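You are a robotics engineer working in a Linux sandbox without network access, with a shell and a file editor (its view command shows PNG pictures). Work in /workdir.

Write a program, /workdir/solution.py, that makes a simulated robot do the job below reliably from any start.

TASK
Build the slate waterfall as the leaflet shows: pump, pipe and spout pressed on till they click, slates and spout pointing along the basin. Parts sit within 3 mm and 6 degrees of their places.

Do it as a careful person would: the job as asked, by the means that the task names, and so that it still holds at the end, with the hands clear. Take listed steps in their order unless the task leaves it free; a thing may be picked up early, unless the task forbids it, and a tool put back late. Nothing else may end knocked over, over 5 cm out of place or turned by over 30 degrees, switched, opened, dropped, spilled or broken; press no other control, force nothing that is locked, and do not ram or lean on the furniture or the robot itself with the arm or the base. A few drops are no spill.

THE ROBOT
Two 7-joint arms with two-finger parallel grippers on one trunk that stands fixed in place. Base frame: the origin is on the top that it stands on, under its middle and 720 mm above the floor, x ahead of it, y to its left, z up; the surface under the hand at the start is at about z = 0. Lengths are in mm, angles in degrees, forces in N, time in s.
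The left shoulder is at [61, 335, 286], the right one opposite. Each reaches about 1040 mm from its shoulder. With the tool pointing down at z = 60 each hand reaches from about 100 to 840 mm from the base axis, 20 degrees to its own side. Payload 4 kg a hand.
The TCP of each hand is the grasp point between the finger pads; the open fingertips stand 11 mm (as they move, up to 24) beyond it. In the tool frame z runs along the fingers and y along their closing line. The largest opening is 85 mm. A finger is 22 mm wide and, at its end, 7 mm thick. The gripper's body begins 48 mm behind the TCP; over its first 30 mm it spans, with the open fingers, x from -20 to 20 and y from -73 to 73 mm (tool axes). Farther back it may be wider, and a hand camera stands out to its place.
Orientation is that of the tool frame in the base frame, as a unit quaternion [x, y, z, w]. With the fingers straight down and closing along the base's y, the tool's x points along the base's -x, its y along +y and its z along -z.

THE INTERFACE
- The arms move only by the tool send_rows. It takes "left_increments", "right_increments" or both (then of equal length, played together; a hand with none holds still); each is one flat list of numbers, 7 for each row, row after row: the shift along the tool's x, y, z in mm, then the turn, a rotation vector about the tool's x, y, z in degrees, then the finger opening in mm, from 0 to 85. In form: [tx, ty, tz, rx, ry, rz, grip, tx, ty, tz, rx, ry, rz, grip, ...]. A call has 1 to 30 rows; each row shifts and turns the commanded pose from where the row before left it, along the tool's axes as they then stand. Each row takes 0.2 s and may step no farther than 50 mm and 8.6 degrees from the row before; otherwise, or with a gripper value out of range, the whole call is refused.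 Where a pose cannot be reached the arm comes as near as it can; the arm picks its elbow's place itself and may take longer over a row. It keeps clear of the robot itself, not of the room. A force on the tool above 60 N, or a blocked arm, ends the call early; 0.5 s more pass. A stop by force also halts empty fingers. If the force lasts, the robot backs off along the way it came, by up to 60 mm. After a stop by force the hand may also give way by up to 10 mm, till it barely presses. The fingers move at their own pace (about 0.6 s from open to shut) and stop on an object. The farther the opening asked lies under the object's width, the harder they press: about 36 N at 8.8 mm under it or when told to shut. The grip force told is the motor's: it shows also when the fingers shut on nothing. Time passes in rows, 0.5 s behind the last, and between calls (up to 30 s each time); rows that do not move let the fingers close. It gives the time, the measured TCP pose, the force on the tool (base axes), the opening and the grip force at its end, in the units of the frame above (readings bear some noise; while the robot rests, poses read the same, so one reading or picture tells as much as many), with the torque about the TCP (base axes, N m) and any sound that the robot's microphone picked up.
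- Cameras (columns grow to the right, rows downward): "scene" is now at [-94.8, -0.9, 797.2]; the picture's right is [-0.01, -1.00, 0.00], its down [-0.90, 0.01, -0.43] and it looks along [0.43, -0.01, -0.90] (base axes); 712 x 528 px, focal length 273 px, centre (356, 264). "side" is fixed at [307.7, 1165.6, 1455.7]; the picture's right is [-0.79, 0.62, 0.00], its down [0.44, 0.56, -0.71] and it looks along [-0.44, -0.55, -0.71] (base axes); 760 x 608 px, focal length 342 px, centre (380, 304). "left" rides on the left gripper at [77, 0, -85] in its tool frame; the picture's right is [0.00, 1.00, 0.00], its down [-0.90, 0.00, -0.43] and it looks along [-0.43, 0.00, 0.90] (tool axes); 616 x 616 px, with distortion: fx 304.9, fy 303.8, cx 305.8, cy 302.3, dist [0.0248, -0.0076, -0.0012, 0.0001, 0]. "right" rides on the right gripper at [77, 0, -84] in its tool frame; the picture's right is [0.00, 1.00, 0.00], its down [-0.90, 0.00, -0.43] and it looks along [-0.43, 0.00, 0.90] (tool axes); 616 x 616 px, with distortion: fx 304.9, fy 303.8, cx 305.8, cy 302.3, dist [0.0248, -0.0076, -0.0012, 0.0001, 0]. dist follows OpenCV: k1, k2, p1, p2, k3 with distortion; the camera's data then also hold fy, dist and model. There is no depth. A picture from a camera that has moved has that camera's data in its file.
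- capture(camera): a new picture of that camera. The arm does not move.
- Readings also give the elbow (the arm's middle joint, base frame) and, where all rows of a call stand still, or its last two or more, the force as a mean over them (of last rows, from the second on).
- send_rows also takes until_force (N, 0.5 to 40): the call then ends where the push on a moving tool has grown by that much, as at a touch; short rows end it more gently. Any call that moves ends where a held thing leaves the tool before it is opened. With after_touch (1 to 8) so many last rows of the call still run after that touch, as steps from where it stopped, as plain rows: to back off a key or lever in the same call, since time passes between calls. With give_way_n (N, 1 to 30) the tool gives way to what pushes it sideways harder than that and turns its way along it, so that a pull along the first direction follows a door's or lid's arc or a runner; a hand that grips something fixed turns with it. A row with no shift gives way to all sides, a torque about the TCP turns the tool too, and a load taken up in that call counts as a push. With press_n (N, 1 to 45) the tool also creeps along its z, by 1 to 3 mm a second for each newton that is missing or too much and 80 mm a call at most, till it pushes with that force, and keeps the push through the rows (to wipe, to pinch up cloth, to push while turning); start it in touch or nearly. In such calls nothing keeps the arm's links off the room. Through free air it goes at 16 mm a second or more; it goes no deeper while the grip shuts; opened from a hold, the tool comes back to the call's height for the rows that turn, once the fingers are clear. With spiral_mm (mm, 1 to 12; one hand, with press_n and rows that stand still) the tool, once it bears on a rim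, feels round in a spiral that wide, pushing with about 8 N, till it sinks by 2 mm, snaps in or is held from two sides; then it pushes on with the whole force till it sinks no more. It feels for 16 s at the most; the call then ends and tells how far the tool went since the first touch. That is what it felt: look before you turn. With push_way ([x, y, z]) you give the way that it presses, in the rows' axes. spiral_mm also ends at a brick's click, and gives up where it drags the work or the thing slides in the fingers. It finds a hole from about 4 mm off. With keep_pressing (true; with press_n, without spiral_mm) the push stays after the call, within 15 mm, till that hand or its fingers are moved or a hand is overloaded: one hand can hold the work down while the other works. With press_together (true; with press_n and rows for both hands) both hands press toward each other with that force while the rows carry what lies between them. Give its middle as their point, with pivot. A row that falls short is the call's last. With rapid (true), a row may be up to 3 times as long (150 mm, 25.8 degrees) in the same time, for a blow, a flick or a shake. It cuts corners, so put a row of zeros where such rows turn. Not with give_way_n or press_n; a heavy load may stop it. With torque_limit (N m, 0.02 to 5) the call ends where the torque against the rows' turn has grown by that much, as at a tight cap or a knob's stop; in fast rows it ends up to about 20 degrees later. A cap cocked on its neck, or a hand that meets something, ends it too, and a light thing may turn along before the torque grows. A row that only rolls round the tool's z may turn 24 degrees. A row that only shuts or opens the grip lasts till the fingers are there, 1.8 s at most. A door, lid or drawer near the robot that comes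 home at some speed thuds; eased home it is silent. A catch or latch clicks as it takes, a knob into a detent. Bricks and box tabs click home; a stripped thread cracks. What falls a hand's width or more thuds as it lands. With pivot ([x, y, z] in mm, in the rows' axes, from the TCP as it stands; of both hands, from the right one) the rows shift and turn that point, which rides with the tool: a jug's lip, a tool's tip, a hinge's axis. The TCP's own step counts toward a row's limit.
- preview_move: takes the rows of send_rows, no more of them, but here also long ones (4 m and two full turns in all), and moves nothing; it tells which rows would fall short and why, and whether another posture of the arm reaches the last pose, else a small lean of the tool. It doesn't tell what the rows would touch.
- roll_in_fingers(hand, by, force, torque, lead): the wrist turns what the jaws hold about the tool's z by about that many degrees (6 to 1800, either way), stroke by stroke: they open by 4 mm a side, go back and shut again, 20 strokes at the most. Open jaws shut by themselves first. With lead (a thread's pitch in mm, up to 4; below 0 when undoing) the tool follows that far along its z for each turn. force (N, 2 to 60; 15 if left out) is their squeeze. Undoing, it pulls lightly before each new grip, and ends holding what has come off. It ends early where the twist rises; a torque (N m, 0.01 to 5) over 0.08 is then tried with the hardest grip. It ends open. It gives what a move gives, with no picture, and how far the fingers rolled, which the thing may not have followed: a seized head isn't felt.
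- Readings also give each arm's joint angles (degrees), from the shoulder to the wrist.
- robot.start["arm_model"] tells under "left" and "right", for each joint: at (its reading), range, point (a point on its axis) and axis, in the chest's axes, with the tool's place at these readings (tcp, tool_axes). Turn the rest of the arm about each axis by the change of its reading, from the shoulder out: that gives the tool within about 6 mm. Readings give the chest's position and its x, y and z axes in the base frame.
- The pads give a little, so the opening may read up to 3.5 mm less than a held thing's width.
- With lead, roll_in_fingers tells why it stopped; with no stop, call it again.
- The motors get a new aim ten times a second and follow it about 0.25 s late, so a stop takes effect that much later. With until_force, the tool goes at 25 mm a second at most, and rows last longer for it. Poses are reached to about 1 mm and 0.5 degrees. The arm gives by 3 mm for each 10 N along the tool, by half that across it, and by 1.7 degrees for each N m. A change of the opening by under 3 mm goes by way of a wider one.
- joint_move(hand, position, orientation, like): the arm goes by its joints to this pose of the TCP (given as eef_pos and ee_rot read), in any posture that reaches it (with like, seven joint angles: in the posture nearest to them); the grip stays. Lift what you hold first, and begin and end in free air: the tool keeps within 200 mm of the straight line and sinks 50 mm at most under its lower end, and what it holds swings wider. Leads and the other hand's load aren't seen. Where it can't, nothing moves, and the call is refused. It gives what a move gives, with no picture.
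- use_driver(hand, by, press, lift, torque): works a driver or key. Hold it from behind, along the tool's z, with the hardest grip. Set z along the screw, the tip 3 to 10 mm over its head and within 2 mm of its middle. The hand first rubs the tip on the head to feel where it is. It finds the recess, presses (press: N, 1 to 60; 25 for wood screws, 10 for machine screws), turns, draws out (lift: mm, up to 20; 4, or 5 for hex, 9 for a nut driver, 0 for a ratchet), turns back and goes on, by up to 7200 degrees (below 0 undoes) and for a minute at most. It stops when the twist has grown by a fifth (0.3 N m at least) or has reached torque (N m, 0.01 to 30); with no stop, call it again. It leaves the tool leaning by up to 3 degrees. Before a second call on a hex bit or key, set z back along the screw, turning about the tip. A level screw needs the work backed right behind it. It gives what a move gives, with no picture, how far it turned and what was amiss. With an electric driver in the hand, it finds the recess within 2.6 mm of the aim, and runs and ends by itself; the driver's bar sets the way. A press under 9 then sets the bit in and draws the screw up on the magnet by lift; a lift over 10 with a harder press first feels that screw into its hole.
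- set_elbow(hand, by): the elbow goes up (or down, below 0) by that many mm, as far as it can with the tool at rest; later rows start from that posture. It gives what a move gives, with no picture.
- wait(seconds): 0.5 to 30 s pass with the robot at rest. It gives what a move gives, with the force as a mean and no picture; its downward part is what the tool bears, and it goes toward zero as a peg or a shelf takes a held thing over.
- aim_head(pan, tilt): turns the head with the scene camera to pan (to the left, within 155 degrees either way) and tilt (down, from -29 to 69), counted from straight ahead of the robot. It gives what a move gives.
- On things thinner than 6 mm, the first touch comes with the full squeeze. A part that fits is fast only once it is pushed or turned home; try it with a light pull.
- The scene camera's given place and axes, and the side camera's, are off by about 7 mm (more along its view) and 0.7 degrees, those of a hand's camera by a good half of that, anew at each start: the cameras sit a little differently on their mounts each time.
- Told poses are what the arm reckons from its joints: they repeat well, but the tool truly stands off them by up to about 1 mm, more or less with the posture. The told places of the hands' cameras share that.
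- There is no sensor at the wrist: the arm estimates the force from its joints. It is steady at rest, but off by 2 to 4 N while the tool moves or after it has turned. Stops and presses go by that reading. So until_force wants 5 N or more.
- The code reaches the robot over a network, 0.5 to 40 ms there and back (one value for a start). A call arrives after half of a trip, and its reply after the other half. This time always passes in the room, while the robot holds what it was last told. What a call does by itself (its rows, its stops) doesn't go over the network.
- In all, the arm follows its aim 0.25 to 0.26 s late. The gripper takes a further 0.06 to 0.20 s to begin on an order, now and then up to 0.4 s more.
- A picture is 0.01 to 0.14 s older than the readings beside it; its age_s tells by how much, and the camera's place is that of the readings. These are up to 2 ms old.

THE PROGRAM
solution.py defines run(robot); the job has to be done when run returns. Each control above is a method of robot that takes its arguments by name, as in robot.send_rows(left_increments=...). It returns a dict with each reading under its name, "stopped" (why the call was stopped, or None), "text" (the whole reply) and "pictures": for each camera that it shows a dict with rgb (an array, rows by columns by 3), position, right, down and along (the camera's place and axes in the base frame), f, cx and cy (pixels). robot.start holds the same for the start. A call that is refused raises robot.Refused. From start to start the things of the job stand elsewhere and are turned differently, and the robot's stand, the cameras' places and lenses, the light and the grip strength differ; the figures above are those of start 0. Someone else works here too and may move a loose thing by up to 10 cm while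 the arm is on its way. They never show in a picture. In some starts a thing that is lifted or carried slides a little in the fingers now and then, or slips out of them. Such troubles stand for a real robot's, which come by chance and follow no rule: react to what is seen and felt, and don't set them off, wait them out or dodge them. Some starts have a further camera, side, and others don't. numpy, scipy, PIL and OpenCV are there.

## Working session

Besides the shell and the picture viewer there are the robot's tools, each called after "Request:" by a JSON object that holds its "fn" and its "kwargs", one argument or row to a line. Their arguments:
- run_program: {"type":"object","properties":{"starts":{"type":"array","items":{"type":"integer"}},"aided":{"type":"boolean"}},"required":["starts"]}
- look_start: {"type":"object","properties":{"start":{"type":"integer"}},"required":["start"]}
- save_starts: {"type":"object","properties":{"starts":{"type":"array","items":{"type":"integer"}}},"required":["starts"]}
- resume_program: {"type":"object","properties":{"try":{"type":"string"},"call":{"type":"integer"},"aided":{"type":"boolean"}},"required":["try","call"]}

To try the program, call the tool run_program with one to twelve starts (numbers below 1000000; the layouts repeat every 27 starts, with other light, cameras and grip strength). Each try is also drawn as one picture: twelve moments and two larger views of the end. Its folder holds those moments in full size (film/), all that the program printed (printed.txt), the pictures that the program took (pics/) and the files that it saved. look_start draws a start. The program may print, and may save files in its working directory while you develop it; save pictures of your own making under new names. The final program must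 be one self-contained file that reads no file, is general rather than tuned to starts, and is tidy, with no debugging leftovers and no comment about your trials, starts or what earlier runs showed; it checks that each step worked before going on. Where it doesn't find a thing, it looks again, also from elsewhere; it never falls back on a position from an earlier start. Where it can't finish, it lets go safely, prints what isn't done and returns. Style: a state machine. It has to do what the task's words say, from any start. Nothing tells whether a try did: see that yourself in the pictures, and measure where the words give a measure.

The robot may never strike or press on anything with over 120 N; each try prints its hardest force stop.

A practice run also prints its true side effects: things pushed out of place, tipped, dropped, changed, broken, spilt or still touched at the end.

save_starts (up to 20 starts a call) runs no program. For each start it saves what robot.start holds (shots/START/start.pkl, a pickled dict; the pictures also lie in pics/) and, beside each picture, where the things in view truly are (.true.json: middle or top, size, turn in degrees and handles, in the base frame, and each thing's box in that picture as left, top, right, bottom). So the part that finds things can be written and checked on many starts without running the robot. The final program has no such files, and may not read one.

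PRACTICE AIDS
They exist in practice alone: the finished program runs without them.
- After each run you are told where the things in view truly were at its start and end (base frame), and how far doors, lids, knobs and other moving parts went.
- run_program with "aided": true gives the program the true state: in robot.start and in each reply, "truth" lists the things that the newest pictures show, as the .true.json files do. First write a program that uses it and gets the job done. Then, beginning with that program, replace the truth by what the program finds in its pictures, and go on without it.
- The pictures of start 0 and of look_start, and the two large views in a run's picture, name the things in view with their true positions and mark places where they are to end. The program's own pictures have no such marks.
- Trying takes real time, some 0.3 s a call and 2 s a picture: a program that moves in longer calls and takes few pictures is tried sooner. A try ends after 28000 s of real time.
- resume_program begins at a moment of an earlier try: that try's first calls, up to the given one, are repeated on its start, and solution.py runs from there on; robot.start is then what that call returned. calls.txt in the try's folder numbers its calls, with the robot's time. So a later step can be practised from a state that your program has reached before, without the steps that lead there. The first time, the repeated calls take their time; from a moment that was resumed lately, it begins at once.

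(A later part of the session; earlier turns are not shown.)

```bash
cd /workdir; cat src/00_head.py src/37_find.py
```

```text
"""Builds the slate waterfall of the leaflet with a two-armed robot.

Lengths are in mm, angles in degrees, poses are 4 x 4 matrices in the robot's base frame.
"""
import itertools
import re
from copy import copy
from dataclasses import dataclass, field, replace
from enum import Enum, auto
from functools import cache, cached_property

import cv2
import numpy as np
from scipy import ndimage
from scipy.optimize import least_squares
from scipy.sparse.csgraph import dijkstra
from scipy.spatial import ConvexHull
from scipy.spatial.transform import Rotation

HANDS = ("left", "right")
X_AXIS, Y_AXIS, Z_AXIS = np.eye(3)


class State(Enum):
    CLEAR_VIEW = auto()
    FIND_BENCH = auto()
    SURVEY = auto()
    CHOOSE = auto()
    LOCATE = auto()
    PLAN = auto()
    SHOVE = auto()
    DRAG = auto()
    PICK = auto()
    CARRY = auto()
    AIM = auto()
    LOWER = auto()
    PRESS = auto()
    RELEASE = auto()
    VERIFY = auto()
    SET_DOWN = auto()
    FIND_BASIN = auto()
    PRESS_AGAIN = auto()
    REVIEW = auto()
    RECOVER = auto()
    WIND_UP = auto()
    DONE = auto()


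# ---------------------------------------------------------------- finding things

GROUND_STEP = 5
UNSEEN = 0.35                   # what a hidden piece of an outline counts for, between a wrong one (0) and a right one (1)
UPRIGHT_TURNS = spins(36)
ANY_TURNS = tuple(spin @ swing(up, Z_AXIS) for up in sphere_points(40) for spin in spins(10))


def find_board(view):
    """The board's pose, but for a half turn, from a picture of the whole bench; and how plainly it shows."""
    step, half = 5.0, 170
    origin = view.on_level(view.centre, 0)[0]
    xs, ys = np.meshgrid(*[np.arange(-half, half + 1) * step] * 2)
    pixels = view.project(origin + np.stack([xs, ys, 0 * xs], axis=-1))
    light = cv2.GaussianBlur(sample(view.log_colours() @ np.float32([0, 2.5, -1.5]), pixels), (0, 0), 1.3)
    light[~view.shows(pixels)] = np.nan
    best = 0.0, None
    for angle in np.arange(-90, 90, 1.5):
        turned = cv2.warpAffine(light, cv2.getRotationMatrix2D((half, half), angle, 1), light.shape, borderValue=np.nan)
        slopes = np.nan_to_num(np.gradient(turned))
        squares = slopes * slopes
        along_y, along_x = np.tanh(slopes / 0.08) * (squares / (squares.sum(axis=0) + 1e-6)) ** 2
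        for level in range(-170, 171, 10):
            scale = view.eye[2] / (view.eye[2] - level)
            a, b = (round(size * scale / step) for size in BOARD[1][:2])
            sides, ends = cv2.blur(along_y, (2 * a + 1, 1))[:, a:-a], cv2.blur(along_x, (1, 2 * b + 1))[b:-b]
            scores = (sides[:-2 * b] - sides[2 * b:]) / 3 + (ends[:, :-2 * a] - ends[:, 2 * a:]) / 6
            _, score, _, (column, row) = cv2.minMaxLoc(scores)
            if score > best[0]:
                middle = origin + carry(turn(Z_AXIS, angle), step * np.array([column + a - half, row + b - half, 0]))
                best = score, shift(*(view.eye + (middle - view.eye) / scale)) @ turn(Z_AXIS, angle)
    return best[1], best[0]


def find_rim(views, around):
    """The pose near the given one at which the pictures best show the basin's rim."""
    step, half = 2, 130
    xs, ys = np.meshgrid(*[np.arange(-half, half + 1) * step] * 2)
    pattern = np.full((81, 111), -0.5, np.float32)
    pattern[4:-4, 4:-4], pattern[7:-7, 7:-7] = 1, 0
    fits = []
    for turned in (around @ turn(Z_AXIS, angle) for angle in range(-60, 61, 2)):
        points = carry(turned, np.stack([xs, ys, 0 * xs + RIM], axis=-1))
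        share = np.mean([sample(view.share("basin"), view.project(points)) for view in views], axis=0, dtype=np.float32)
        _, score, _, corner = cv2.minMaxLoc(cv2.matchTemplate(share, pattern, cv2.TM_CCORR))
        fits.append(Fit(score, turned @ shift(*step * (np.add(corner, (55, 40)) - half))))
    return max(fits).pose


def board_colour(views, board):
    """How the pictures render the bare board: the yellower half of its top, with stray colours left out."""
    spots = carry(board, np.array(grid(range(-400, 341, 10), range(-120, 121, 10), (0,), 0))[:, :3])
    logs = []
    for view in views:
        pixels = view.project(spots)
        logs.append(sample(view.log_colours(), pixels[None])[0][view.shows(pixels)])
    logs = np.vstack(logs)
    tones = (logs @ TO_TONES)[:, :2]
    chosen = tones.sum(axis=1) >= np.median(tones.sum(axis=1))
    for _ in range(3):
        distance = length(tones - np.median(tones[chosen], axis=0))
        chosen = distance <= max(0.07, distance.min())
    return np.median(logs[chosen], axis=0)


def likely_spots(shape, views, ground):
    """The points over the ground (a grid) where the pictures show a patch of the shape's colour and size, the best first."""
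    colour = "leaf" if "leaf" in shape.colours else shape.colours[0]
    points = ground + Z_AXIS * min(np.ptp(shape.corners[:, 2]) / 2, 40)
    total, weight = 0.0, 1e-7
    for view in views:
        pixels = view.project(points)
        nearness = view.shows(pixels) / length(points - view.eye) ** 2
        total += nearness * sample(view.share(colour), pixels) / 255
        weight += nearness
    size = np.median(np.ptp(shape.corners, axis=0)) / GROUND_STEP
    patch = ndimage.white_tophat(total / weight, int(2.5 * size))
    patch = ndimage.gaussian_filter(patch, size / 3) - 0.7 * ndimage.gaussian_filter(patch, size)
    peaks = (patch == ndimage.maximum_filter(patch, int(size) + 7)) & (patch > 0.03)
    return points[peaks][np.argsort(-patch[peaks])]


class Silhouettes:
    """Compares many poses of a shape at once with the patches of its colours in the pictures."""

    def __init__(self, shape, views):
        self.shape, self.views, self.maps = shape, views, []
        colours, self.layers = np.unique(shape.colours, return_inverse=True)
        self.centres = np.array([corners.mean(axis=0) for corners, _ in shape.solids])
        for view in views:
            maps = np.array([cv2.GaussianBlur(np.minimum(view.share(colour) / np.float32(190), 1), (0, 0), 1.0)
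                             for colour in colours])
            maps[:, view.blocked > 0] = maps[:, [0, -1]] = maps[:, :, [0, -1]] = np.nan
            self.maps.append(maps)

    def outline(self, view, poses):
        eyes = np.einsum("nji,nj->ni", poses[:, :3, :3], view.eye - poses[:, :3, 3])
        sights = ((eyes - self.shape.middle) @ SIGHT_LINES.T).argmax(axis=1)
        return [table[sights] for table in self.shape.outlines]

    @staticmethod
    def pixels(view, poses, points):
        """Rows and columns of points given in the shape's frame, a set of them for each pose."""
        relative = inverse(view.pose) @ poses
        local = points.reshape(len(poses), -1, 3) @ relative[:, :3, :3].transpose(0, 2, 1) + relative[:, None, :3, 3]
        pixels = view.pixels(local.reshape(points.shape)).round().astype(int)
        return pixels[..., 1].clip(0, view.height - 1), pixels[..., 0].clip(0, view.width - 1)

    def score(self, poses):
        """How well the shape's colours fill its outline, and nothing beyond it."""
        total = np.zeros(len(poses))
        for view, maps in zip(self.views, self.maps):
            points, across, solids = self.outline(view, poses)
            probes = np.stack([points - 2 * across, (points + self.centres[solids]) / 2, points + 3 * across], axis=1)
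            shares = maps[(self.layers[solids][:, None], *self.pixels(view, poses, probes))]
            total += np.nan_to_num([0.5, 0.5, -1] @ shares, nan=UNSEEN).mean(axis=1)
        return total / len(self.views)

    def improve(self, poses, reach, ground, level):
        """Draws the outlines toward the borders of the patches within reach (mm), and the shape toward the ground."""
        steps, lever = np.linspace(-reach, reach, 8), self.shape.radius
        stiffness = np.tile(np.diag([0.3, 0.3, 0.3, 1e9 if level else 0.3, 1e9 if level else 0.3, 0.3]), (len(poses), 1, 1))
        up = np.c_[poses[:, 2, :3], np.zeros((len(poses), 3))][..., None]
        lowest = (poses[:, 2, :3] @ self.shape.corners.T).min(axis=1) + poses[:, 2, 3]
        stiffness += 0.5 * up @ up.transpose(0, 2, 1)
        pull = 0.5 * up * (ground - lowest)[:, None, None]
        for view, maps in zip(self.views, self.maps):
            points, across, solids = self.outline(view, poses)
            probes = points[:, :, None] + steps[:, None] * across[:, :, None]
            shares = maps[(self.layers[solids][..., None], *self.pixels(view, poses, probes))]
            drops = np.nan_to_num(-np.diff(shares)).clip(0, 1) ** 2
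            jacobian = np.concatenate([across, np.cross(points - self.shape.middle, across) / lever], axis=2)
            stiffness += jacobian.transpose(0, 2, 1) @ (jacobian * drops.sum(axis=2, keepdims=True))
            pull += jacobian.transpose(0, 2, 1) @ (drops @ (steps[1:] + steps[:-1])[:, None] / 2)
        step = np.linalg.solve(stiffness, pull)[..., 0]
        return poses @ placed(Rotation.from_rotvec(step[:, 3:] / lever).as_matrix(), self.shape.middle,
                              self.shape.middle + step[:, :3])


def placed(rotations, point, targets):
    """Poses with these rotations that put the point at the targets."""
    poses = np.tile(np.eye(4), (len(rotations), 1, 1))
    poses[:, :3, :3], poses[:, :3, 3] = rotations, targets - rotations @ point
    return poses


def search_poses(silhouettes, spot, floor, level):
    """Likely poses of a shape that shows at the spot and rests at the floor's height, the best first."""
    shape, eye = silhouettes.shape, silhouettes.views[0].eye
    rotations = np.array(UPRIGHT_TURNS if level else UPRIGHT_TURNS + ANY_TURNS)[:, :3, :3]
    heights = floor + (rotations[:, 2] @ (shape.middle - shape.corners).T).max(axis=1)
    poses = placed(rotations, shape.middle, eye + (spot - eye) * (heights[:, None] - eye[2]) / (spot[2] - eye[2]))
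    for reach, survivors in zip(np.geomspace(10 + shape.radius / 4, 4, 9), (400, 150, 90, 60, 40, 30, 30, 30, 30)):
        poses = silhouettes.improve(poses, reach, floor, level)
        poses = poses[np.argsort(-silhouettes.score(poses))[:survivors]]
    return poses[silhouettes.score(poses) > UNSEEN + 0.03]


def clearest(views, spot, radius):
    """The three pictures, at most, that show the room around the spot best."""
    shown = np.array([view.shows(view.project(spot + 0.7 * radius * SIGHT_LINES)).mean() for view in views])
    merit = (shown > 0.4) * shown ** 3 / [length(view.eye - spot) for view in views]
    return [views[i] for i in np.argsort(-merit)[:3] if merit[i] > 0.4 * merit.max()]


def identify(part, views, spot, floor, others=(), plausible=lambda pose: 1.0):
    """The best fit of the part near the spot; its score also tells how well the part's colours fill it."""
    def fit_from(pose):
        fit = fit_edges(shape, pose, views, (8, 6, 4, 3, 2), others, spread=LEVEL if tilt(pose) < 0.1 else FREE)
        fit.score *= np.sqrt(np.clip(silhouettes.score(fit.pose[None])[0], 0, 1)) * plausible(fit.pose)
        return fit

    shape, nothing = part.shape, Fit(0.0, shift(*spot))
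    views = clearest(views, spot, shape.radius)
    if not views:
        return nothing
    silhouettes = Silhouettes(shape, views)
    distinct = list(search_poses(silhouettes, spot, floor, True)[:1])
    for pose in () if part.fitted else search_poses(silhouettes, spot, floor, False):
        if all(part.misplacement(pose, other)[1] > 12 for other in distinct):
            distinct.append(pose)
    best = max(map(fit_from, distinct[:4]), default=nothing)
    if best.score < 0.2:
        return best
    flips = [turn(Z_AXIS, 180), turn(X_AXIS, 180), turn(Y_AXIS, 180), turn(X_AXIS, 90)][:1 if part.fitted else 4]
    best = max(best, *(fit_from(best.pose @ about(shape.middle, flip)) for flip in flips))
    if not part.fitted and tilt(best.pose) < 15:
        level = levelled(best.pose, shape.middle)
        best = max(best, fit_from(level), fit_from(level @ turn(X_AXIS, 0.2)))
    return best


def calibrate(mount, basin, views, ground):
    """Sets the mount from pictures of the basin from several sides. Gives the basin's pose, or None if they disagree."""
    mount.error, pose = np.eye(4), None
    for spot in likely_spots(basin.shape, views, ground)[:1]:
        fits = [identify(basin, [view], spot, spot[2] - basin.shape.middle[2]) for view in views]
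        for _ in range(3):
            good = [(view, fit.pose) for view, fit in zip(views, fits) if fit.score > max(0.45, 0.75 * max(fits).score)]
            if len(good) < 3:
                return None
            pose, misfit = align_mount(mount, basin.shape, *zip(*good))
            fits = [fit_edges(basin.shape, pose, [view], (3, 2, 2), spread=(30, 30, 30, 1, 1, 30)) for view in views]
        mount.calibrated = len(good) > 3 and misfit < 0.8
    for view in views:
        view.cover()
    return pose if mount.calibrated else None
```

```bash
cd /workdir; cat src/80_machine.py
```

```text
# ---------------------------------------------------------------- the job

HEAD_AIMS = ((0, 62), (-40, 55), (40, 55), (0, 45), (-80, 55), (80, 55))
NUDGES = ((0, 0), (1.1, 0), (-1.1, 0), (0, 1.1), (0, -1.1), (2.2, 0), (-2.2, 0))
TOUCH = 12.0                    # the push (N) at which a careful move ends
PRESSES = (25.0, 38.0)          # the pushes (N) tried on a part that has to click
MOST_SETBACKS = 10


class Builder:
    """The state machine. Each state is a method that returns the next state, or raises a Setback."""

    def __init__(self, robot):
        self.cell = Cell(robot)
        self.planner = Planner(self.cell)
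        self.part = self.cell.basin     # the thing being worked on
        self.arm = self.cell.arms[0]
        self.basin_spot = None
        self.transfer = None
        self.aside = []                 # better places for the part, if it can't go straight to its seat
        self.goal = None

    def run(self, state=State.CLEAR_VIEW):
        while state is not State.DONE:
            try:
                state = getattr(self, state.name.lower())()
            except (Setback, self.cell.robot.Refused) as setback:
                print(f"{state.name}: {setback}")
                state = State.RECOVER

    # -- getting to know the bench

    def clear_view(self):
        """Draws the hands in, as far as that is safe in an unknown room."""
        for arm in self.cell.arms:
            arm.draw_in(310)
        for arm in self.cell.arms:
            tucked = arm.waiting_posture(0, 220, 220)
            if not self.cell.follow_route(arm, tucked):
                arm.draw_in(230)
                arm.raise_elbow()
                self.cell.follow_route(arm, tucked)
            arm.rest = arm.joints
        return State.FIND_BENCH

    def find_bench(self):
        cell = self.cell
        for aim in (None, *HEAD_AIMS):
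            if aim:
                cell.robot.aim_head(pan=aim[0], tilt=aim[1])
            view = cell.look()
            board, score = find_board(view)
            if score > 0.35:
                # Of the board's two headings, the right one leaves the robot standing on the furniture, not in it.
                cell.board = min((board @ half for half in spins(2)),
                                 key=lambda pose: abs(Boxes(furniture(pose)).clearance(np.array([[0, 0, 100.0]]), 100, 200)))
                cell.doubt = 25.0
                cell.head.white = board_colour([view], cell.board)
                spots = likely_spots(cell.basin.shape, [view], cell.ground())
                if len(spots):
                    self.basin_spot = spots[0]
                    return State.SURVEY
        raise Setback("the board with the basin is not in sight")

    def survey(self):
        """Calibrates the hand cameras on the basin, and looks where the parts are."""
        cell, views = self.cell, []
        points = carry(cell.board, SURVEY_POINTS)
        arms = [arm for arm in cell.arms if length(arm.chain.shoulder - self.basin_spot) < 850]
        if not arms:
            raise Setback("the basin is out of reach")
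        levels = []
        for arm in arms:
            if len(arms) > 1:
                cell.make_room(cell.other(arm))
            views += self.calibrate_camera(arm)
            levels.append(cell.basin.pose[2, 3])
            cell.board[2, 3] = np.mean(levels)
            for point in points:
                if arm is min(arms, key=lambda one: length(one.chain.shoulder - point)):
                    views += cell.views_of(point, 370, 1, arms=[arm])
        cell.board = fit_edges(BOARD_SHAPE, cell.board, views, (30, 20, 12, 6, 3, 2), cell.occluders(), spread=STANDING).pose
        cell.doubt = 0.0
        doubtful = []
        for part in cell.kit:
            fit = cell.sighting(part, views)
            if fit.score > SURE:
                cell.note(part, fit.pose, views)
            else:
                doubtful.append(part)
        for part in doubtful:
            fit = cell.sighting(part, views)
            if not (fit.score > MAYBE and cell.inspect(part, carry(fit.pose, part.shape.middle))):
                cell.search(part, cell.board[:3, 3])
        cell.surveyed = True
        return State.CHOOSE

    def calibrate_camera(self, arm):
        cell, views = self.cell, []
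        while len(views) < 9 and (view := cell.look_at(arm, self.basin_spot, 330, views[-4:], 28, rolled=True)):
            views.append(view)
            if len(views) > 4:
                arm.mount.white = board_colour(views, cell.board)
                pose = calibrate(arm.mount, cell.basin, views[-6:], cell.ground())
                if pose is not None:
                    cell.move_basin(pose)
                    return views
        raise Setback(f"the {arm.name} hand's pictures of the basin disagree")

    # -- taking a part

    def choose(self):
        cell = self.cell
        if sum(arm.clicks for arm in cell.arms) < sum(part.clicks for part in cell.kit if part.fitted):
            return State.PRESS_AGAIN
        waiting = [part for part in cell.kit if not part.fitted]
        if not waiting:
            return State.REVIEW
        self.part = waiting[0]
        return State.LOCATE

    def locate(self):
        cell, part = self.cell, self.part
        point = cell.board[:3, 3].copy() if part.pose is None else part.middle
        if not cell.inspect(part, point):
            part.pose, cell.surveyed = None, False
            found = cell.search(part, point)
            cell.surveyed = True
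            if not found:
                part.setbacks += MOST_SETBACKS // 3
                raise Setback(f"the {part.name} is nowhere to be seen")
        return State.PLAN

    def plan(self):
        plan = self.planner.best_plan(self.part)
        if plan is None:
            raise Setback(f"the {self.part.name} can't be taken where it lies")
        self.part, self.transfer, self.aside = plan.part, plan.transfer, plan.places
        return plan.state

    def approach(self):
        """Brings the open fingers to the part, whose place is checked on the way; gives the pose they came from."""
        cell, part, transfer = self.cell, self.part, self.transfer
        arm = self.arm = transfer.arm
        arm.set_fingers(transfer.opening)
        if not cell.travel(arm, transfer.joints):
            raise Setback(f"there is no clear way to the {part.name}")
        fit = fit_edges(part.shape, transfer.lies, [cell.look(arm)], others=cell.occluders(part), spread=(2, 2, 0.7, 0.5, 0.5, 3))
        if fit.score < LIKELY:
            raise Setback(f"the {part.name} is no longer where it was")
        part.pose = fit.pose
        grasp = part.pose @ transfer.tool
        before = grasp @ shift(z=-back_off(part, transfer))
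        arm.slide(before)
        if arm.slide(grasp, 5, until_force=TOUCH)["stopped"]:
            arm.slide(grasp, 3, until_force=TOUCH)
        if gap(arm.pose, grasp)[0] > 4:
            self.back_out(before)
        return before

    def back_out(self, before):
        self.arm.set_fingers(self.transfer.opening)
        self.arm.slide(before, 10)
        self.part.failed_grasps.append(before)
        raise Setback(f"the fingers did not get to the {self.part.name}")

    def shove(self):
        before = self.approach()
        arm, back = self.arm, inverse(self.arm.aim) @ before
        arm.slide(self.aside[0] @ self.transfer.tool, 5, until_force=TOUCH)
        arm.slide(between(arm.aim, before, 3 / gap(arm.aim, before)[0]) @ back, 10)
        self.part.pose = self.aside[0]
        return self.count_detour()

    def drag(self):
        before = self.approach()
        arm, back = self.arm, inverse(self.arm.aim) @ before
        rise = (self.aside[0] - self.part.pose)[2, 3]
        arm.set_fingers(0)
        arm.slide(shift(z=HOP) @ arm.aim, 5)
        arm.slide(shift(z=HOP - rise) @ self.aside[0] @ self.transfer.tool, 5, until_force=TOUCH)
        arm.slide(shift(z=rise - HOP - 2) @ arm.aim, 3, until_force=TOUCH)
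        arm.set_fingers(self.transfer.opening)
        arm.slide(arm.aim @ back, 10)
        self.part.pose = self.aside[0]
        return self.count_detour()

    def pick(self):
        before = self.approach()
        cell, part, arm = self.cell, self.part, self.arm
        arm.set_fingers(0)
        if abs(arm.width - self.transfer.width + 1) > 4:
            self.back_out(before)
        hold = inverse(self.transfer.tool)
        hold[[0, 2], 3] += (inverse(arm.pose) @ part.pose @ self.transfer.tool)[[0, 2], 3]
        arm.load, arm.hold, arm.held_width = part, Fit(1, hold), arm.width
        seat = cell.basin.pose @ part.seat
        at_seat = length((part.pose - seat)[:2, 3]) < 30
        lay = part.pose
        arm.slide(shift(z=max(LIFT, at_seat * (seat[2, 3] + part.hover - lay[2, 3]))) @ arm.pose, 10)
        cell.look(arm)
        if arm.hold.score < MAYBE or gap(arm.hold.pose, hold)[0] > 10:
            arm.slide(arm.holding_at(shift(z=-2) @ lay), 4, until_force=TOUCH)
            self.let_go()
            raise Setback(f"the {part.name} did not sit well in the fingers")
        return State.SET_DOWN if self.aside else State.CARRY

    # -- fitting it

    def bring_over(self, goals, height):
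        """Takes the load to that height over the handiest of the goals; tells whether that could be done."""
        cell, arm = self.cell, self.arm
        if not goals:
            return False
        grip = Grip(inverse(arm.hold.pose), arm.width, 0.0, True)
        (joints,), (costs,) = place_options(cell.space(arm), arm.load, goals, height, [grip], grace=2)
        for index in np.argsort(costs + np.abs(joints - arm.joints).max(axis=1) / 400)[:3]:
            self.goal = goals[index]
            if np.isfinite(costs[index]) and cell.travel(arm, joints[index]):
                return True
        return False

    def carry(self):
        if self.arm.hold.score > MAYBE and self.bring_over(self.cell.seats(self.part), self.part.hover):
            return State.AIM
        return State.SET_DOWN

    def aim(self):
        """Measures where the part has to go, with the same camera and turn of the hand as the part itself."""
        cell, part = self.cell, self.part
        seat = inverse(cell.basin.pose) @ self.goal
        views = cell.peek(self.arm, carry(cell.basin.pose, part.mouth))
        if not cell.track_basin(views):
            return State.FIND_BASIN
        self.goal = cell.basin.pose @ seat
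        if part.guide is not None:
            mouth = carry(cell.basin.pose, part.mouth)
            fit = fit_edges(part.guide.shape, part.guide.pose, views, (5, 3, 2, 2), cell.occluders(part.guide), shift(*mouth),
                            (1.5, 1.5, 1, 0.5, 0.5, 0.3))
            if fit.score < MAYBE:
                raise Setback(f"the {part.guide.name} does not show in its place")
            self.goal = shift(*carry(fit.pose @ inverse(part.guide.pose), mouth) - mouth) @ self.goal
        return State.LOWER

    def check_hold(self, touched=False):
        self.cell.look(self.arm, touched)
        if self.arm.hold.score < MAYBE:
            self.withdraw("does not show in the fingers")

    def withdraw(self, reason):
        """Raises the load clear of its guide, and gives this attempt up."""
        self.arm.slide(shift(z=max(0, self.goal[2, 3] + self.part.hover - self.part.pose[2, 3])) @ self.arm.pose, 8)
        raise Setback(f"the {self.part.name} {reason}")

    def height_left(self):
        """How far the highest corner of the load is over where it has to end, by a new picture."""
        self.check_hold(touched=True)
        corners = self.part.shape.corners
        return (carry(self.part.pose, corners) - carry(self.goal, corners))[:, 2].max()

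    def lower(self):
        """Lowers the part to its seat; where it is caught, it is raised a little and tried a hair to the side."""
        part, arm = self.part, self.arm
        across = turn(Z_AXIS, heading(arm.pose[:3, 1]) - 90)
        arm.slide(arm.holding_at(shift(z=part.hover) @ self.goal), 15)
        if part.hover > part.entry + 25:
            arm.slide(arm.holding_at(shift(z=part.entry + 12) @ self.goal), 5, until_force=TOUCH)
        self.check_hold()
        clear = part.entry + 4
        for nudge in NUDGES:
            goal = shift(*carry(across, (*nudge, 0))) @ self.goal
            arm.slide(arm.holding_at(shift(z=clear) @ goal), 6)
            for height in [part.entry - 6] * bool(part.threads and clear > part.entry) + [-2.5]:
                arm.slide(arm.holding_at(shift(z=height) @ goal), 5 if part.threads else 3, until_force=TOUCH)
                left = 0.0 if self.clicked() else self.height_left()
                if left > max(height, 0) + 3:
                    break
            else:
                return State.PRESS if part.clicks else State.RELEASE
            clear = left + 4
            arm.slide(shift(z=5) @ arm.pose, 5)
        return self.withdraw("does not go down to its seat")

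    def clicked(self):
        """Whether one more joint was heard to close than the fitted parts account for."""
        cell = self.cell
        return self.part.clicks and sum(arm.clicks for arm in cell.arms) > sum(part.clicks for part in cell.kit if part.fitted)

    def press(self):
        for force in PRESSES:
            if not self.clicked():
                self.arm.push_down(force)
        return State.RELEASE if self.clicked() else self.withdraw("does not click")

    def let_go(self):
        arm, part = self.arm, self.arm.load
        grip = Grip(inverse(arm.hold.pose), arm.width, 0.0, True)
        arm.load = None
        arm.set_fingers(grip.width + RELEASE)
        arm.slide(arm.pose @ shift(z=-back_off(part, grip)), 12)

    def release(self):
        self.let_go()
        return State.VERIFY

    def seen_in_place(self, part, views):
        """Whether the pictures show the part on its seat; if they show it near there, its pose is noted."""
        cell = self.cell
        seat = cell.basin.pose @ part.seat
        fit = Fit(0.0, None)
        for angle in (0, 8, -8, 18, -18):
            if fit.score < SURE:
                fit = max(fit, fit_edges(part.shape, seat @ turn(Z_AXIS, angle), views, (8, 5, 3, 2), cell.occluders(part),
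                                         seat, (3, 3, 3, 2, 2, 10)))
        if fit.score > MAYBE:
            part.pose = fit.pose
        distance, angle = part.misplacement(fit.pose, seat) if fit.score > MAYBE else (np.inf, np.inf)
        return distance < 3 and angle < 5

    def verify(self):
        cell, part = self.cell, self.part
        point = carry(cell.basin.pose @ part.seat, part.shape.middle)
        views = cell.views_of(point, 165 + part.shape.radius, 2, slant=20, arms=[self.arm])
        if not cell.track_basin(views):
            return State.FIND_BASIN
        part.fitted = self.seen_in_place(part, views)
        if not part.fitted:
            print(f"the {part.name} is not on its seat")
        return State.CHOOSE if part.fitted else self.count_detour()

    # -- when it does not go straight

    def put_on_board(self):
        """Stands the load on a free spot of the board."""
        cell, arm, part = self.cell, self.arm, self.arm.load
        choices = self.aside, self.planner.free_places(part), self.planner.free_places(part, part.sides)
        if not any(self.bring_over(places, LIFT) for places in choices):
            raise Setback(f"there is no place to put the {part.name} down")
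        cell.look(arm)
        arm.slide(arm.holding_at(shift(z=15) @ self.goal), 10)
        arm.slide(arm.holding_at(shift(z=-2.5) @ self.goal), 3, until_force=TOUCH)
        self.let_go()

    def set_down(self):
        self.put_on_board()
        return self.count_detour()

    def count_detour(self):
        self.part.setbacks += 1
        return State.CHOOSE if self.part.setbacks < MOST_SETBACKS else State.WIND_UP

    def find_basin(self):
        """Looks from higher up where the basin has got to."""
        cell, arm = self.cell, self.arm
        arm.slide(shift(z=max(0, cell.board[2, 3] + PIPE_TOP + 45 - arm.pose[2, 3])) @ arm.aim, 10, until_force=TOUCH)
        cell.surveyed = False
        views = cell.views_of(cell.basin.middle, 340, 2) or [cell.look(arm)]
        cell.surveyed = True
        cell.track_basin(views, find_rim(views, cell.basin.pose))
        raise Setback("the basin was not where it had been")

    def press_again(self):
        """Presses on the top of the column of parts that click, with shut fingers."""
        cell, arm = self.cell, self.arm
        self.part = [part for part in cell.kit if part.fitted and part.clicks][-1]
        top = carry(self.part.pose, (0, 0, self.part.shape.corners[:, 2].max()))
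        tools = np.array([shift(*top) @ spin @ TOOL_DOWN @ shift(z=-fingertip(0)) for spin in spins(8)])
        arm.set_fingers(0)
        joints, strain = cell.space(arm).reach(np.stack([shift(z=30) @ tools, tools], axis=1), arm.balls())
        best, clicks = np.argmin(strain + np.abs(joints - arm.joints).max(axis=1) / 100), arm.clicks
        if np.isfinite(strain[best]) and cell.travel(arm, joints[best]):
            arm.slide(tools[best], 4, until_force=TOUCH)
            arm.push_down(PRESSES[-1])
            arm.slide(shift(z=30) @ tools[best], 10)
        if arm.clicks <= clicks:
            self.part.setbacks += MOST_SETBACKS // 3
            raise Setback(f"the {self.part.name} does not click again")
        return State.CHOOSE

    def recover(self):
        cell, part = self.cell, self.part
        part.setbacks += 1
        if part.setbacks >= MOST_SETBACKS:
            return State.WIND_UP
        if part is cell.basin:
            return State.CLEAR_VIEW
        if self.arm.load is not None:
            cell.look(self.arm, touched=True)
            return State.SET_DOWN if self.aside or part.setbacks % 2 == 0 else State.CARRY
        if part.fitted or part.pose is None:
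            return State.CHOOSE
        part.pose = cell.on_floor(part, part.pose)
        return State.VERIFY if length((part.pose - cell.basin.pose @ part.seat)[:2, 3]) < 10 else State.CHOOSE

    # -- the end

    def review(self):
        """A last look at all that can still be seen."""
        cell = self.cell
        views = cell.views_of(carry(cell.basin.pose, (-15, 0, 110)), 280, 3, slant=25, arms=[self.arm])
        if not cell.track_basin(views):
            return State.FIND_BASIN
        for part in cell.kit:
            if part.seat[2, 3] + part.entry > LEDGE + 1 and not self.seen_in_place(part, views):
                part.fitted = False
        return State.WIND_UP

    def wind_up(self):
        """Lets go of what is held, clears the hands and tells what is not done."""
        cell = self.cell
        steps = [self.put_on_board] * (self.arm.load is not None)
        steps += [lambda arm=arm: cell.park(arm) for arm in cell.arms]
        for step in steps:
            try:
                step()
            except (Setback, cell.robot.Refused) as setback:
                print(setback)
        missing = [part.name for part in cell.kit if not part.fitted]
        print(f"Not done: {', '.join(missing)}." if missing else "The waterfall is built.")
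        return State.DONE


def run(robot):
    Builder(robot).run()
```

```bash
cd /workdir; cat src/30_camera.py src/35_fit.py
```

```text
# ---------------------------------------------------------------- pictures

# Colours relative to the board's, as log(red / green), log(green / blue) and log(green): mean and spread.
PALETTE = (("board", (0.00, 0.01, -0.1), (0.03, 0.05, 0.35)),
           ("bench", (0.035, -0.08, -0.6), (0.03, 0.045, 0.42)),
           ("bench", (0.10, -0.03, -1.15), (0.04, 0.06, 0.35)),
           ("rack", (0.145, 0.08, -0.35), (0.035, 0.07, 0.3)),
           ("table", (0.49, 0.42, -0.45), (0.05, 0.13, 0.3)),
           ("basin", (-0.14, -0.19, 0.0), (0.035, 0.06, 0.35)),
           ("basin", (-0.09, -0.10, -0.35), (0.025, 0.06, 0.3)),
           ("grate", (-0.26, -0.24, -0.8), (0.03, 0.05, 0.5)),
           ("slate", (-0.235, -0.37, -0.45), (0.035, 0.045, 0.35)),
           ("slate", (-0.21, -0.31, -1.2), (0.05, 0.09, 0.5)),
           ("pump", (-0.17, -0.32, -1.2), (0.04, 0.06, 0.4)),
           ("pump", (-0.07, -0.13, -2.0), (0.08, 0.15, 0.42)),
           ("filter", (-0.80, -0.70, -0.5), (0.15, 0.15, 0.6)),
           ("brass", (0.03, 0.32, 0.0), (0.06, 0.11, 0.3)),
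           ("brass", (0.12, 0.52, -0.4), (0.05, 0.13, 0.45)),
           ("brass", (0.25, 0.95, -0.8), (0.08, 0.3, 0.5)),
           ("pot", (0.45, 0.13, -0.85), (0.06, 0.07, 0.45)),
           ("pot", (0.56, 0.32, -1.4), (0.05, 0.09, 0.4)),
           ("soil", (0.20, 0.02, -1.4), (0.05, 0.07, 0.4)),
           ("pipe", (0.61, 0.80, -1.25), (0.05, 0.18, 0.4)),
           ("pipe", (0.44, 0.40, -1.05), (0.08, 0.11, 0.4)),
           ("pipe", (0.29, 0.19, 0.0), (0.05, 0.08, 0.2)),
           ("leaf", (-0.50, 0.75, -0.8), (0.17, 0.4, 0.7)))
LOOK_ALIKES = {"slate": (("pump", 0.7), ("grate", 0.3)), "pump": (("slate", 0.6), ("grate", 0.2)),
               "grate": (("pump", 0.6), ("slate", 0.5)), "pot": (("soil", 0.4), ("leaf", 0.4)), "pipe": (("table", 0.4),)}
TO_TONES = np.array([[1, 0, 0], [-1, 1, 1], [0, -1, 0]], np.float32)


class Mount:
    """How a camera truly sits relative to its told place, and how it renders the board's colour."""

    def __init__(self):
        self.error = np.eye(4)
        self.white = None
        self.calibrated = False


class View:
    """One picture with its camera."""

    def __init__(self, picture, mount):
        self.rgb = np.asarray(picture["rgb"], np.uint8)
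        self.height, self.width = self.rgb.shape[:2]
        self.mount = mount
        self.told = shift(*picture["position"])
        axes = np.array([picture["right"], picture["down"], picture["along"]], float).T
        self.told[:3, :3] = Rotation.from_matrix(axes).as_matrix()
        self.focal = np.array([picture["f"], picture.get("fy", picture["f"])], float)
        self.centre = np.array([picture["cx"], picture["cy"]], float)
        self.distortion = np.array(picture.get("dist", np.zeros(5)), float)
        self.in_front = []
        self.blocked = np.zeros((self.height, self.width), np.uint8)
        self.shares = None

    def log_colours(self):
        return np.log(cv2.GaussianBlur(self.rgb.astype(np.float32), (0, 0), 0.7) + 4)

    def share(self, colour):
        """For each pixel, how likely it is to show that colour, from 0 to 255."""
        if self.shares is None:
            logs = self.log_colours()
            tones = np.moveaxis((logs - self.mount.white.astype(np.float32)) @ TO_TONES, -1, 0).copy()
            red, green, blue = np.moveaxis(1.5 * np.exp(-2 * logs), -1, 0)
            grain, likelihood = (red + green, green + blue, green), {}
            for name, means, spreads in PALETTE:
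                variances = [noise + spread ** 2 for noise, spread in zip(grain, spreads)]
                distance = sum((tone - mean) ** 2 / variance for tone, mean, variance in zip(tones, means, variances))
                density = (1 + distance / 10) ** -6.5 / np.sqrt(variances[0] * variances[1] * variances[2])
                likelihood[name] = likelihood.get(name, 0) + density
            total = sum(likelihood.values()) + 0.02
            likelihood = {name: density + sum(part * likelihood[other] for other, part in LOOK_ALIKES.get(name, ()))
                          for name, density in likelihood.items()}
            self.shares = {name: (255 * density / total).astype(np.uint8) for name, density in likelihood.items()}
        return self.shares[colour]

    def cover(self, bodies=()):
        """Notes more convex bodies that hide the scene, and the part of the picture that all of them take up."""
        self.in_front += bodies
        self.blocked[:] = 0
        for corners in self.in_front:
            local = carry(inverse(self.pose), corners)
            if local[:, 2].min() > 0:
                outline = cv2.convexHull(self.pixels(local).round().astype(np.int32))
                cv2.fillConvexPoly(self.blocked, outline, 1)
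                cv2.polylines(self.blocked, [outline], True, 1, 5)

    @property
    def pose(self):
        return self.told @ self.mount.error

    @property
    def eye(self):
        return self.pose[:3, 3]

    def pixels(self, local):
        flat = np.clip(local[..., :2] / np.maximum(local[..., 2:], 1.0), -20, 20)
        x, y = np.moveaxis(np.clip(flat, -1.5, 1.5), -1, 0)
        k1, k2, p1, p2, k3 = self.distortion
        r2 = np.minimum(x * x + y * y, 2.5)
        radial = 1 + r2 * (k1 + r2 * (k2 + r2 * k3))
        skew = np.stack([2 * p1 * x * y + p2 * (r2 + 2 * x * x), p1 * (r2 + 2 * y * y) + 2 * p2 * x * y], axis=-1)
        return (flat * radial[..., None] + skew) * self.focal + self.centre

    def project(self, points):
        return self.pixels(carry(inverse(self.pose), points))

    def rays(self, pixels):
        flat = (np.asarray(pixels, float).reshape(-1, 1, 2) - self.centre) / self.focal
        flat = cv2.undistortPoints(flat, np.eye(3), self.distortion)[:, 0]
        return unit(np.c_[flat, np.ones(len(flat))] @ self.pose[:3, :3].T)

    def on_level(self, pixels, z):
        rays = self.rays(pixels)
        return self.eye + rays * ((z - self.eye[2]) / np.minimum(rays[:, 2:], -1e-3))

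    def shows(self, pixels, border=3):
        column, row = np.moveaxis(np.round(pixels).astype(int), -1, 0)
        inside = (column >= border) & (column < self.width - border) & (row >= border) & (row < self.height - border)
        return inside & (self.blocked[row.clip(0, self.height - 1), column.clip(0, self.width - 1)] == 0)


def sample(image, pixels):
    pixels = pixels.astype(np.float32)
    return cv2.remap(image, pixels[..., 0], pixels[..., 1], cv2.INTER_LINEAR, borderMode=cv2.BORDER_REPLICATE)


# ---------------------------------------------------------------- fitting shapes to pictures

@dataclass
class Matches:
    """Edge points of a shape in one picture, each with the picture's edge nearest to it."""
    local: np.ndarray           # the points in the camera's frame
    slope: np.ndarray           # pixels that a point moves across its edge for each mm along the camera's axes
    offset: np.ndarray          # pixels from the point to the picture's edge
    quality: np.ndarray
    weight: np.ndarray

    def trust(self, tolerance):
        return self.weight * self.quality * np.clip(1 - (self.offset / tolerance) ** 2, 0, 1) ** 2

    def jacobian(self, frame):
        """Change of the points' places with a small twist of the shape in a frame (given in the camera's)."""
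        slope, points = self.slope @ frame[:3, :3], carry(inverse(frame), self.local)
        return np.c_[slope, np.radians(np.cross(points, slope))]


@dataclass(order=True)
class Fit:
    score: float                # the share of the expected edges that the pictures show
    pose: np.ndarray = field(compare=False)


FREE, LEVEL, STANDING = (30,) * 6, (30, 30, 30, 0.01, 0.01, 30), (40, 40, 0.01, 0.01, 0.01, 20)


def match_edges(shape, pose, view, reach, others=()):
    """Looks for the shape's edges within `reach` pixels of where the pose puts them."""
    relative = inverse(view.pose) @ pose
    index, outline = shape.seen_from(inverse(relative)[:3, 3])
    local = carry(relative, shape.points[index])
    colours = shape.colours[shape.solid_of[index]]
    keep = view.shows(view.pixels(local)) & (local[:, 2] > 25) & shape.sharp[index]
    for other, other_pose in others:
        into = inverse(other_pose) @ view.pose
        keep[keep] = ~other.hides(carry(into, local[keep]), into[:3, 3], 0.7)
    if keep.sum() < 3:
        return None
    index, outline, local, colours = index[keep], outline[keep], local[keep], colours[keep]
    pixels = view.pixels(local)
    motion = np.stack([view.pixels(local + 0.1 * axis) - pixels for axis in np.eye(3)], axis=-1) / 0.1
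    along = np.einsum("nij,nj->ni", motion, shape.tangents[index] @ relative[:3, :3].T)
    across = unit(along[:, ::-1] * [1, -1])
    across *= np.sign(np.einsum("ni,nij,nj->n", across, motion, shape.outward[index] @ relative[:3, :3].T))[:, None]

    steps = np.arange(-reach - 3, reach + 3.1, 0.5)
    spots = pixels[:, None] + steps[:, None] * across[:, None]
    profile = np.mean([sample(view.rgb, spots + side * unit(along)[:, None]) for side in (-1.2, 0, 1.2)], axis=0)
    change = ndimage.gaussian_filter1d(profile, 1.4, axis=1, order=1) * 2
    steep = length(change)
    contrast = length(change / (ndimage.uniform_filter1d(profile, 7, axis=1) + 20))
    quality = contrast ** 2 / (contrast ** 2 + 0.05 ** 2)
    share = np.zeros_like(steep)
    for colour in set(colours):
        share[colours == colour] = sample(view.share(colour), spots[colours == colour]) / 255
    inside, outside = np.roll(share, 4, axis=1), np.roll(share, -5, axis=1)
    own = np.clip(2.5 * np.maximum(inside, np.roll(share, 6, axis=1)), 0, 1)
    quality *= 0.35 + 0.65 * own
    merit = quality * np.sqrt(contrast) * (1 - 0.6 * outside * outline[:, None]) * np.exp(-(steps / reach) ** 2)
    merit *= (steep >= np.roll(steep, 1, axis=1)) & (steep > np.roll(steep, -1, axis=1)) & (np.abs(steps) <= reach)
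    rows, best = np.arange(len(index)), merit.argmax(axis=1)
    before, peak, after = (steep[rows, best + k] for k in (-1, 0, 1))
    offset = steps[best] + 0.25 * np.clip((after - before) / np.maximum(2 * peak - before - after, 1e-6), -1, 1)
    return Matches(local, np.einsum("ni,nij->nj", across, motion), offset, quality[rows, best] * (merit[rows, best] > 0),
                   shape.spans[index] * length(along))


def fit_edges(shape, pose, views, reaches=(6, 4, 3, 2, 2), others=(), frame=None, spread=FREE):
    """Moves the pose till the shape's edges lie on those of the pictures.

    It is held to the given pose by `spread`: mm along and degrees about the frame's axes.
    """
    frame = shift(*carry(pose, shape.middle)) if frame is None else frame
    expected = pose
    for reach in (*reaches, None):
        found = [(view, match_edges(shape, pose, view, reach or 2, others)) for view in views]
        found = [(view, matches) for view, matches in found if matches is not None]
        if reach is None or not found:
            extent = sum(matches.weight.sum() for _, matches in found)
            return Fit(float(sum(matches.trust(2.5).sum() for _, matches in found) / max(extent, 60)), pose)
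        jacobian = np.vstack([matches.jacobian(inverse(view.pose) @ frame) for view, matches in found])
        offset = np.concatenate([matches.offset for _, matches in found])
        weight = np.concatenate([matches.weight * matches.quality for _, matches in found])
        drift = inverse(frame) @ pose @ inverse(expected) @ frame
        step = robust_step(jacobian, offset, weight, reach, spread, np.r_[drift[:3, 3], turn_vector(drift)])
        pose = frame @ twist(step) @ inverse(frame) @ pose


def robust_step(jacobian, offset, weight, reach, spread, drift):
    """The step that best explains the offsets, with stray ones left out, and with a little swelling of all edges allowed."""
    jacobian, stiffness = np.c_[jacobian, np.ones(len(offset))], np.diag(np.r_[spread, 0.5] ** -2.0)
    step, pull = np.zeros(7), stiffness @ np.r_[drift, 0]
    for scale in np.geomspace(reach, max(0.5, reach / 5), 5):
        trust = 0.015 * weight / (1 + ((offset - jacobian @ step) / scale) ** 2) ** 1.5
        step = np.linalg.solve(jacobian.T * trust @ jacobian + stiffness, jacobian.T @ (trust * offset) - pull)
    return step[:6]


def evidence(shape, pose, rival, view, others):
    """How many pixels of edge the picture shows where the pose puts them and the rival pose does not."""
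    matches = match_edges(shape, pose, view, 2, others)
    if matches is None:
        return 0.0
    apart = carry(inverse(view.pose) @ rival @ inverse(pose) @ view.pose, matches.local) - matches.local
    return matches.trust(2.5)[np.abs(np.sum(matches.slope * apart, axis=1)) > 2.5].sum()


def likely_drops(shape, pose, view, others, drops):
    """The two drops below the pose at which the picture shows the shape's edges best."""
    found = [match_edges(shape, shift(z=-drop) @ pose, view, 4, others) for drop in drops]
    merit = np.array([-np.inf if matches is None else np.sum(matches.trust(5) - 0.3 * matches.weight) for matches in found])
    peaks = merit == ndimage.maximum_filter(merit, 3)
    return drops[peaks][np.argsort(-merit[peaks])[:2]]


def fit_held(part, hold, tool, view, others, touched):
    """How the part sits between the fingers (in the tool frame), given how it sat when last seen or when taken.

    At any time it may slide down. If it touched something it may have slid up, and a part threaded on the pipe may have tipped.
    """
    def fit_from(pose, reaches, spread):
        return fit_edges(shape, pose, [view], reaches, others, pads, spread)

    def better(old, new):
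        for_new, for_old = (evidence(shape, a.pose, b.pose, view, others) for a, b in ((new, old), (old, new)))
        return new if for_new > 1.5 * for_old + 20 and new.score > old.score else old

    shape, pads, before = part.shape, tool @ shift(z=12), tool @ hold.pose
    if hold.score == 1:
        best = fit_from(before, (9, 6, 4, 3, 2), (1.5, 1.5, 1.5, 0.7, 0.7, 2))
    else:
        best = fit_from(before, (3, 2), (0.3, 0.3, 0.3, 0.2, 0.2, 0.4))
    drops = likely_drops(shape, before, view, others, np.arange(-24 if touched else 0, 45, 2))
    best = better(best, max(fit_from(shift(z=-drop) @ before, (8, 5, 3, 2), (3, 0.7, 4, 0.6, 0.8, 1.5)) for drop in drops))
    if (touched and part.threads) or best.score < LIKELY:
        starts = [pads @ turn(Y_AXIS, angle) @ inverse(pads) @ shift(z=rise) @ best.pose
                  for angle in (-14, -7, 0, 7, 14) for rise in (0, 5)]
        best = better(best, max(fit_from(pose, (12, 8, 6, 4, 3, 2), (6, 0.5, 8, 1.5, 8, 1.5)) for pose in starts))
    return Fit(best.score, inverse(tool) @ best.pose)


def align_mount(mount, shape, views, poses):
    """Sets the mount so that the poses at which single views show a level shape agree. Gives that pose and the misfit."""
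    points = shape.points[shape.sharp][::5]
    seen = [view.project(carry(pose, points)) for view, pose in zip(views, poses)]
    shown = [view.shows(pixels) for view, pixels in zip(views, seen)]

    def misfit(unknowns):
        mount.error = twist(unknowns[4:])
        moved = carry(levelled(poses[0]) @ shift(*unknowns[:3]) @ turn(Z_AXIS, unknowns[3]), points)
        offsets = [(view.project(moved) - pixels)[mask].ravel() / np.sqrt(mask.sum())
                   for view, pixels, mask in zip(views, seen, shown)]
        return np.concatenate([*offsets, unknowns[4:] / [15, 15, 30, 2, 2, 2]])

    unknowns = least_squares(misfit, np.zeros(10)).x
    return levelled(poses[0]) @ shift(*unknowns[:3]) @ turn(Z_AXIS, unknowns[3]), length(misfit(unknowns)) / len(views) ** 0.5
```

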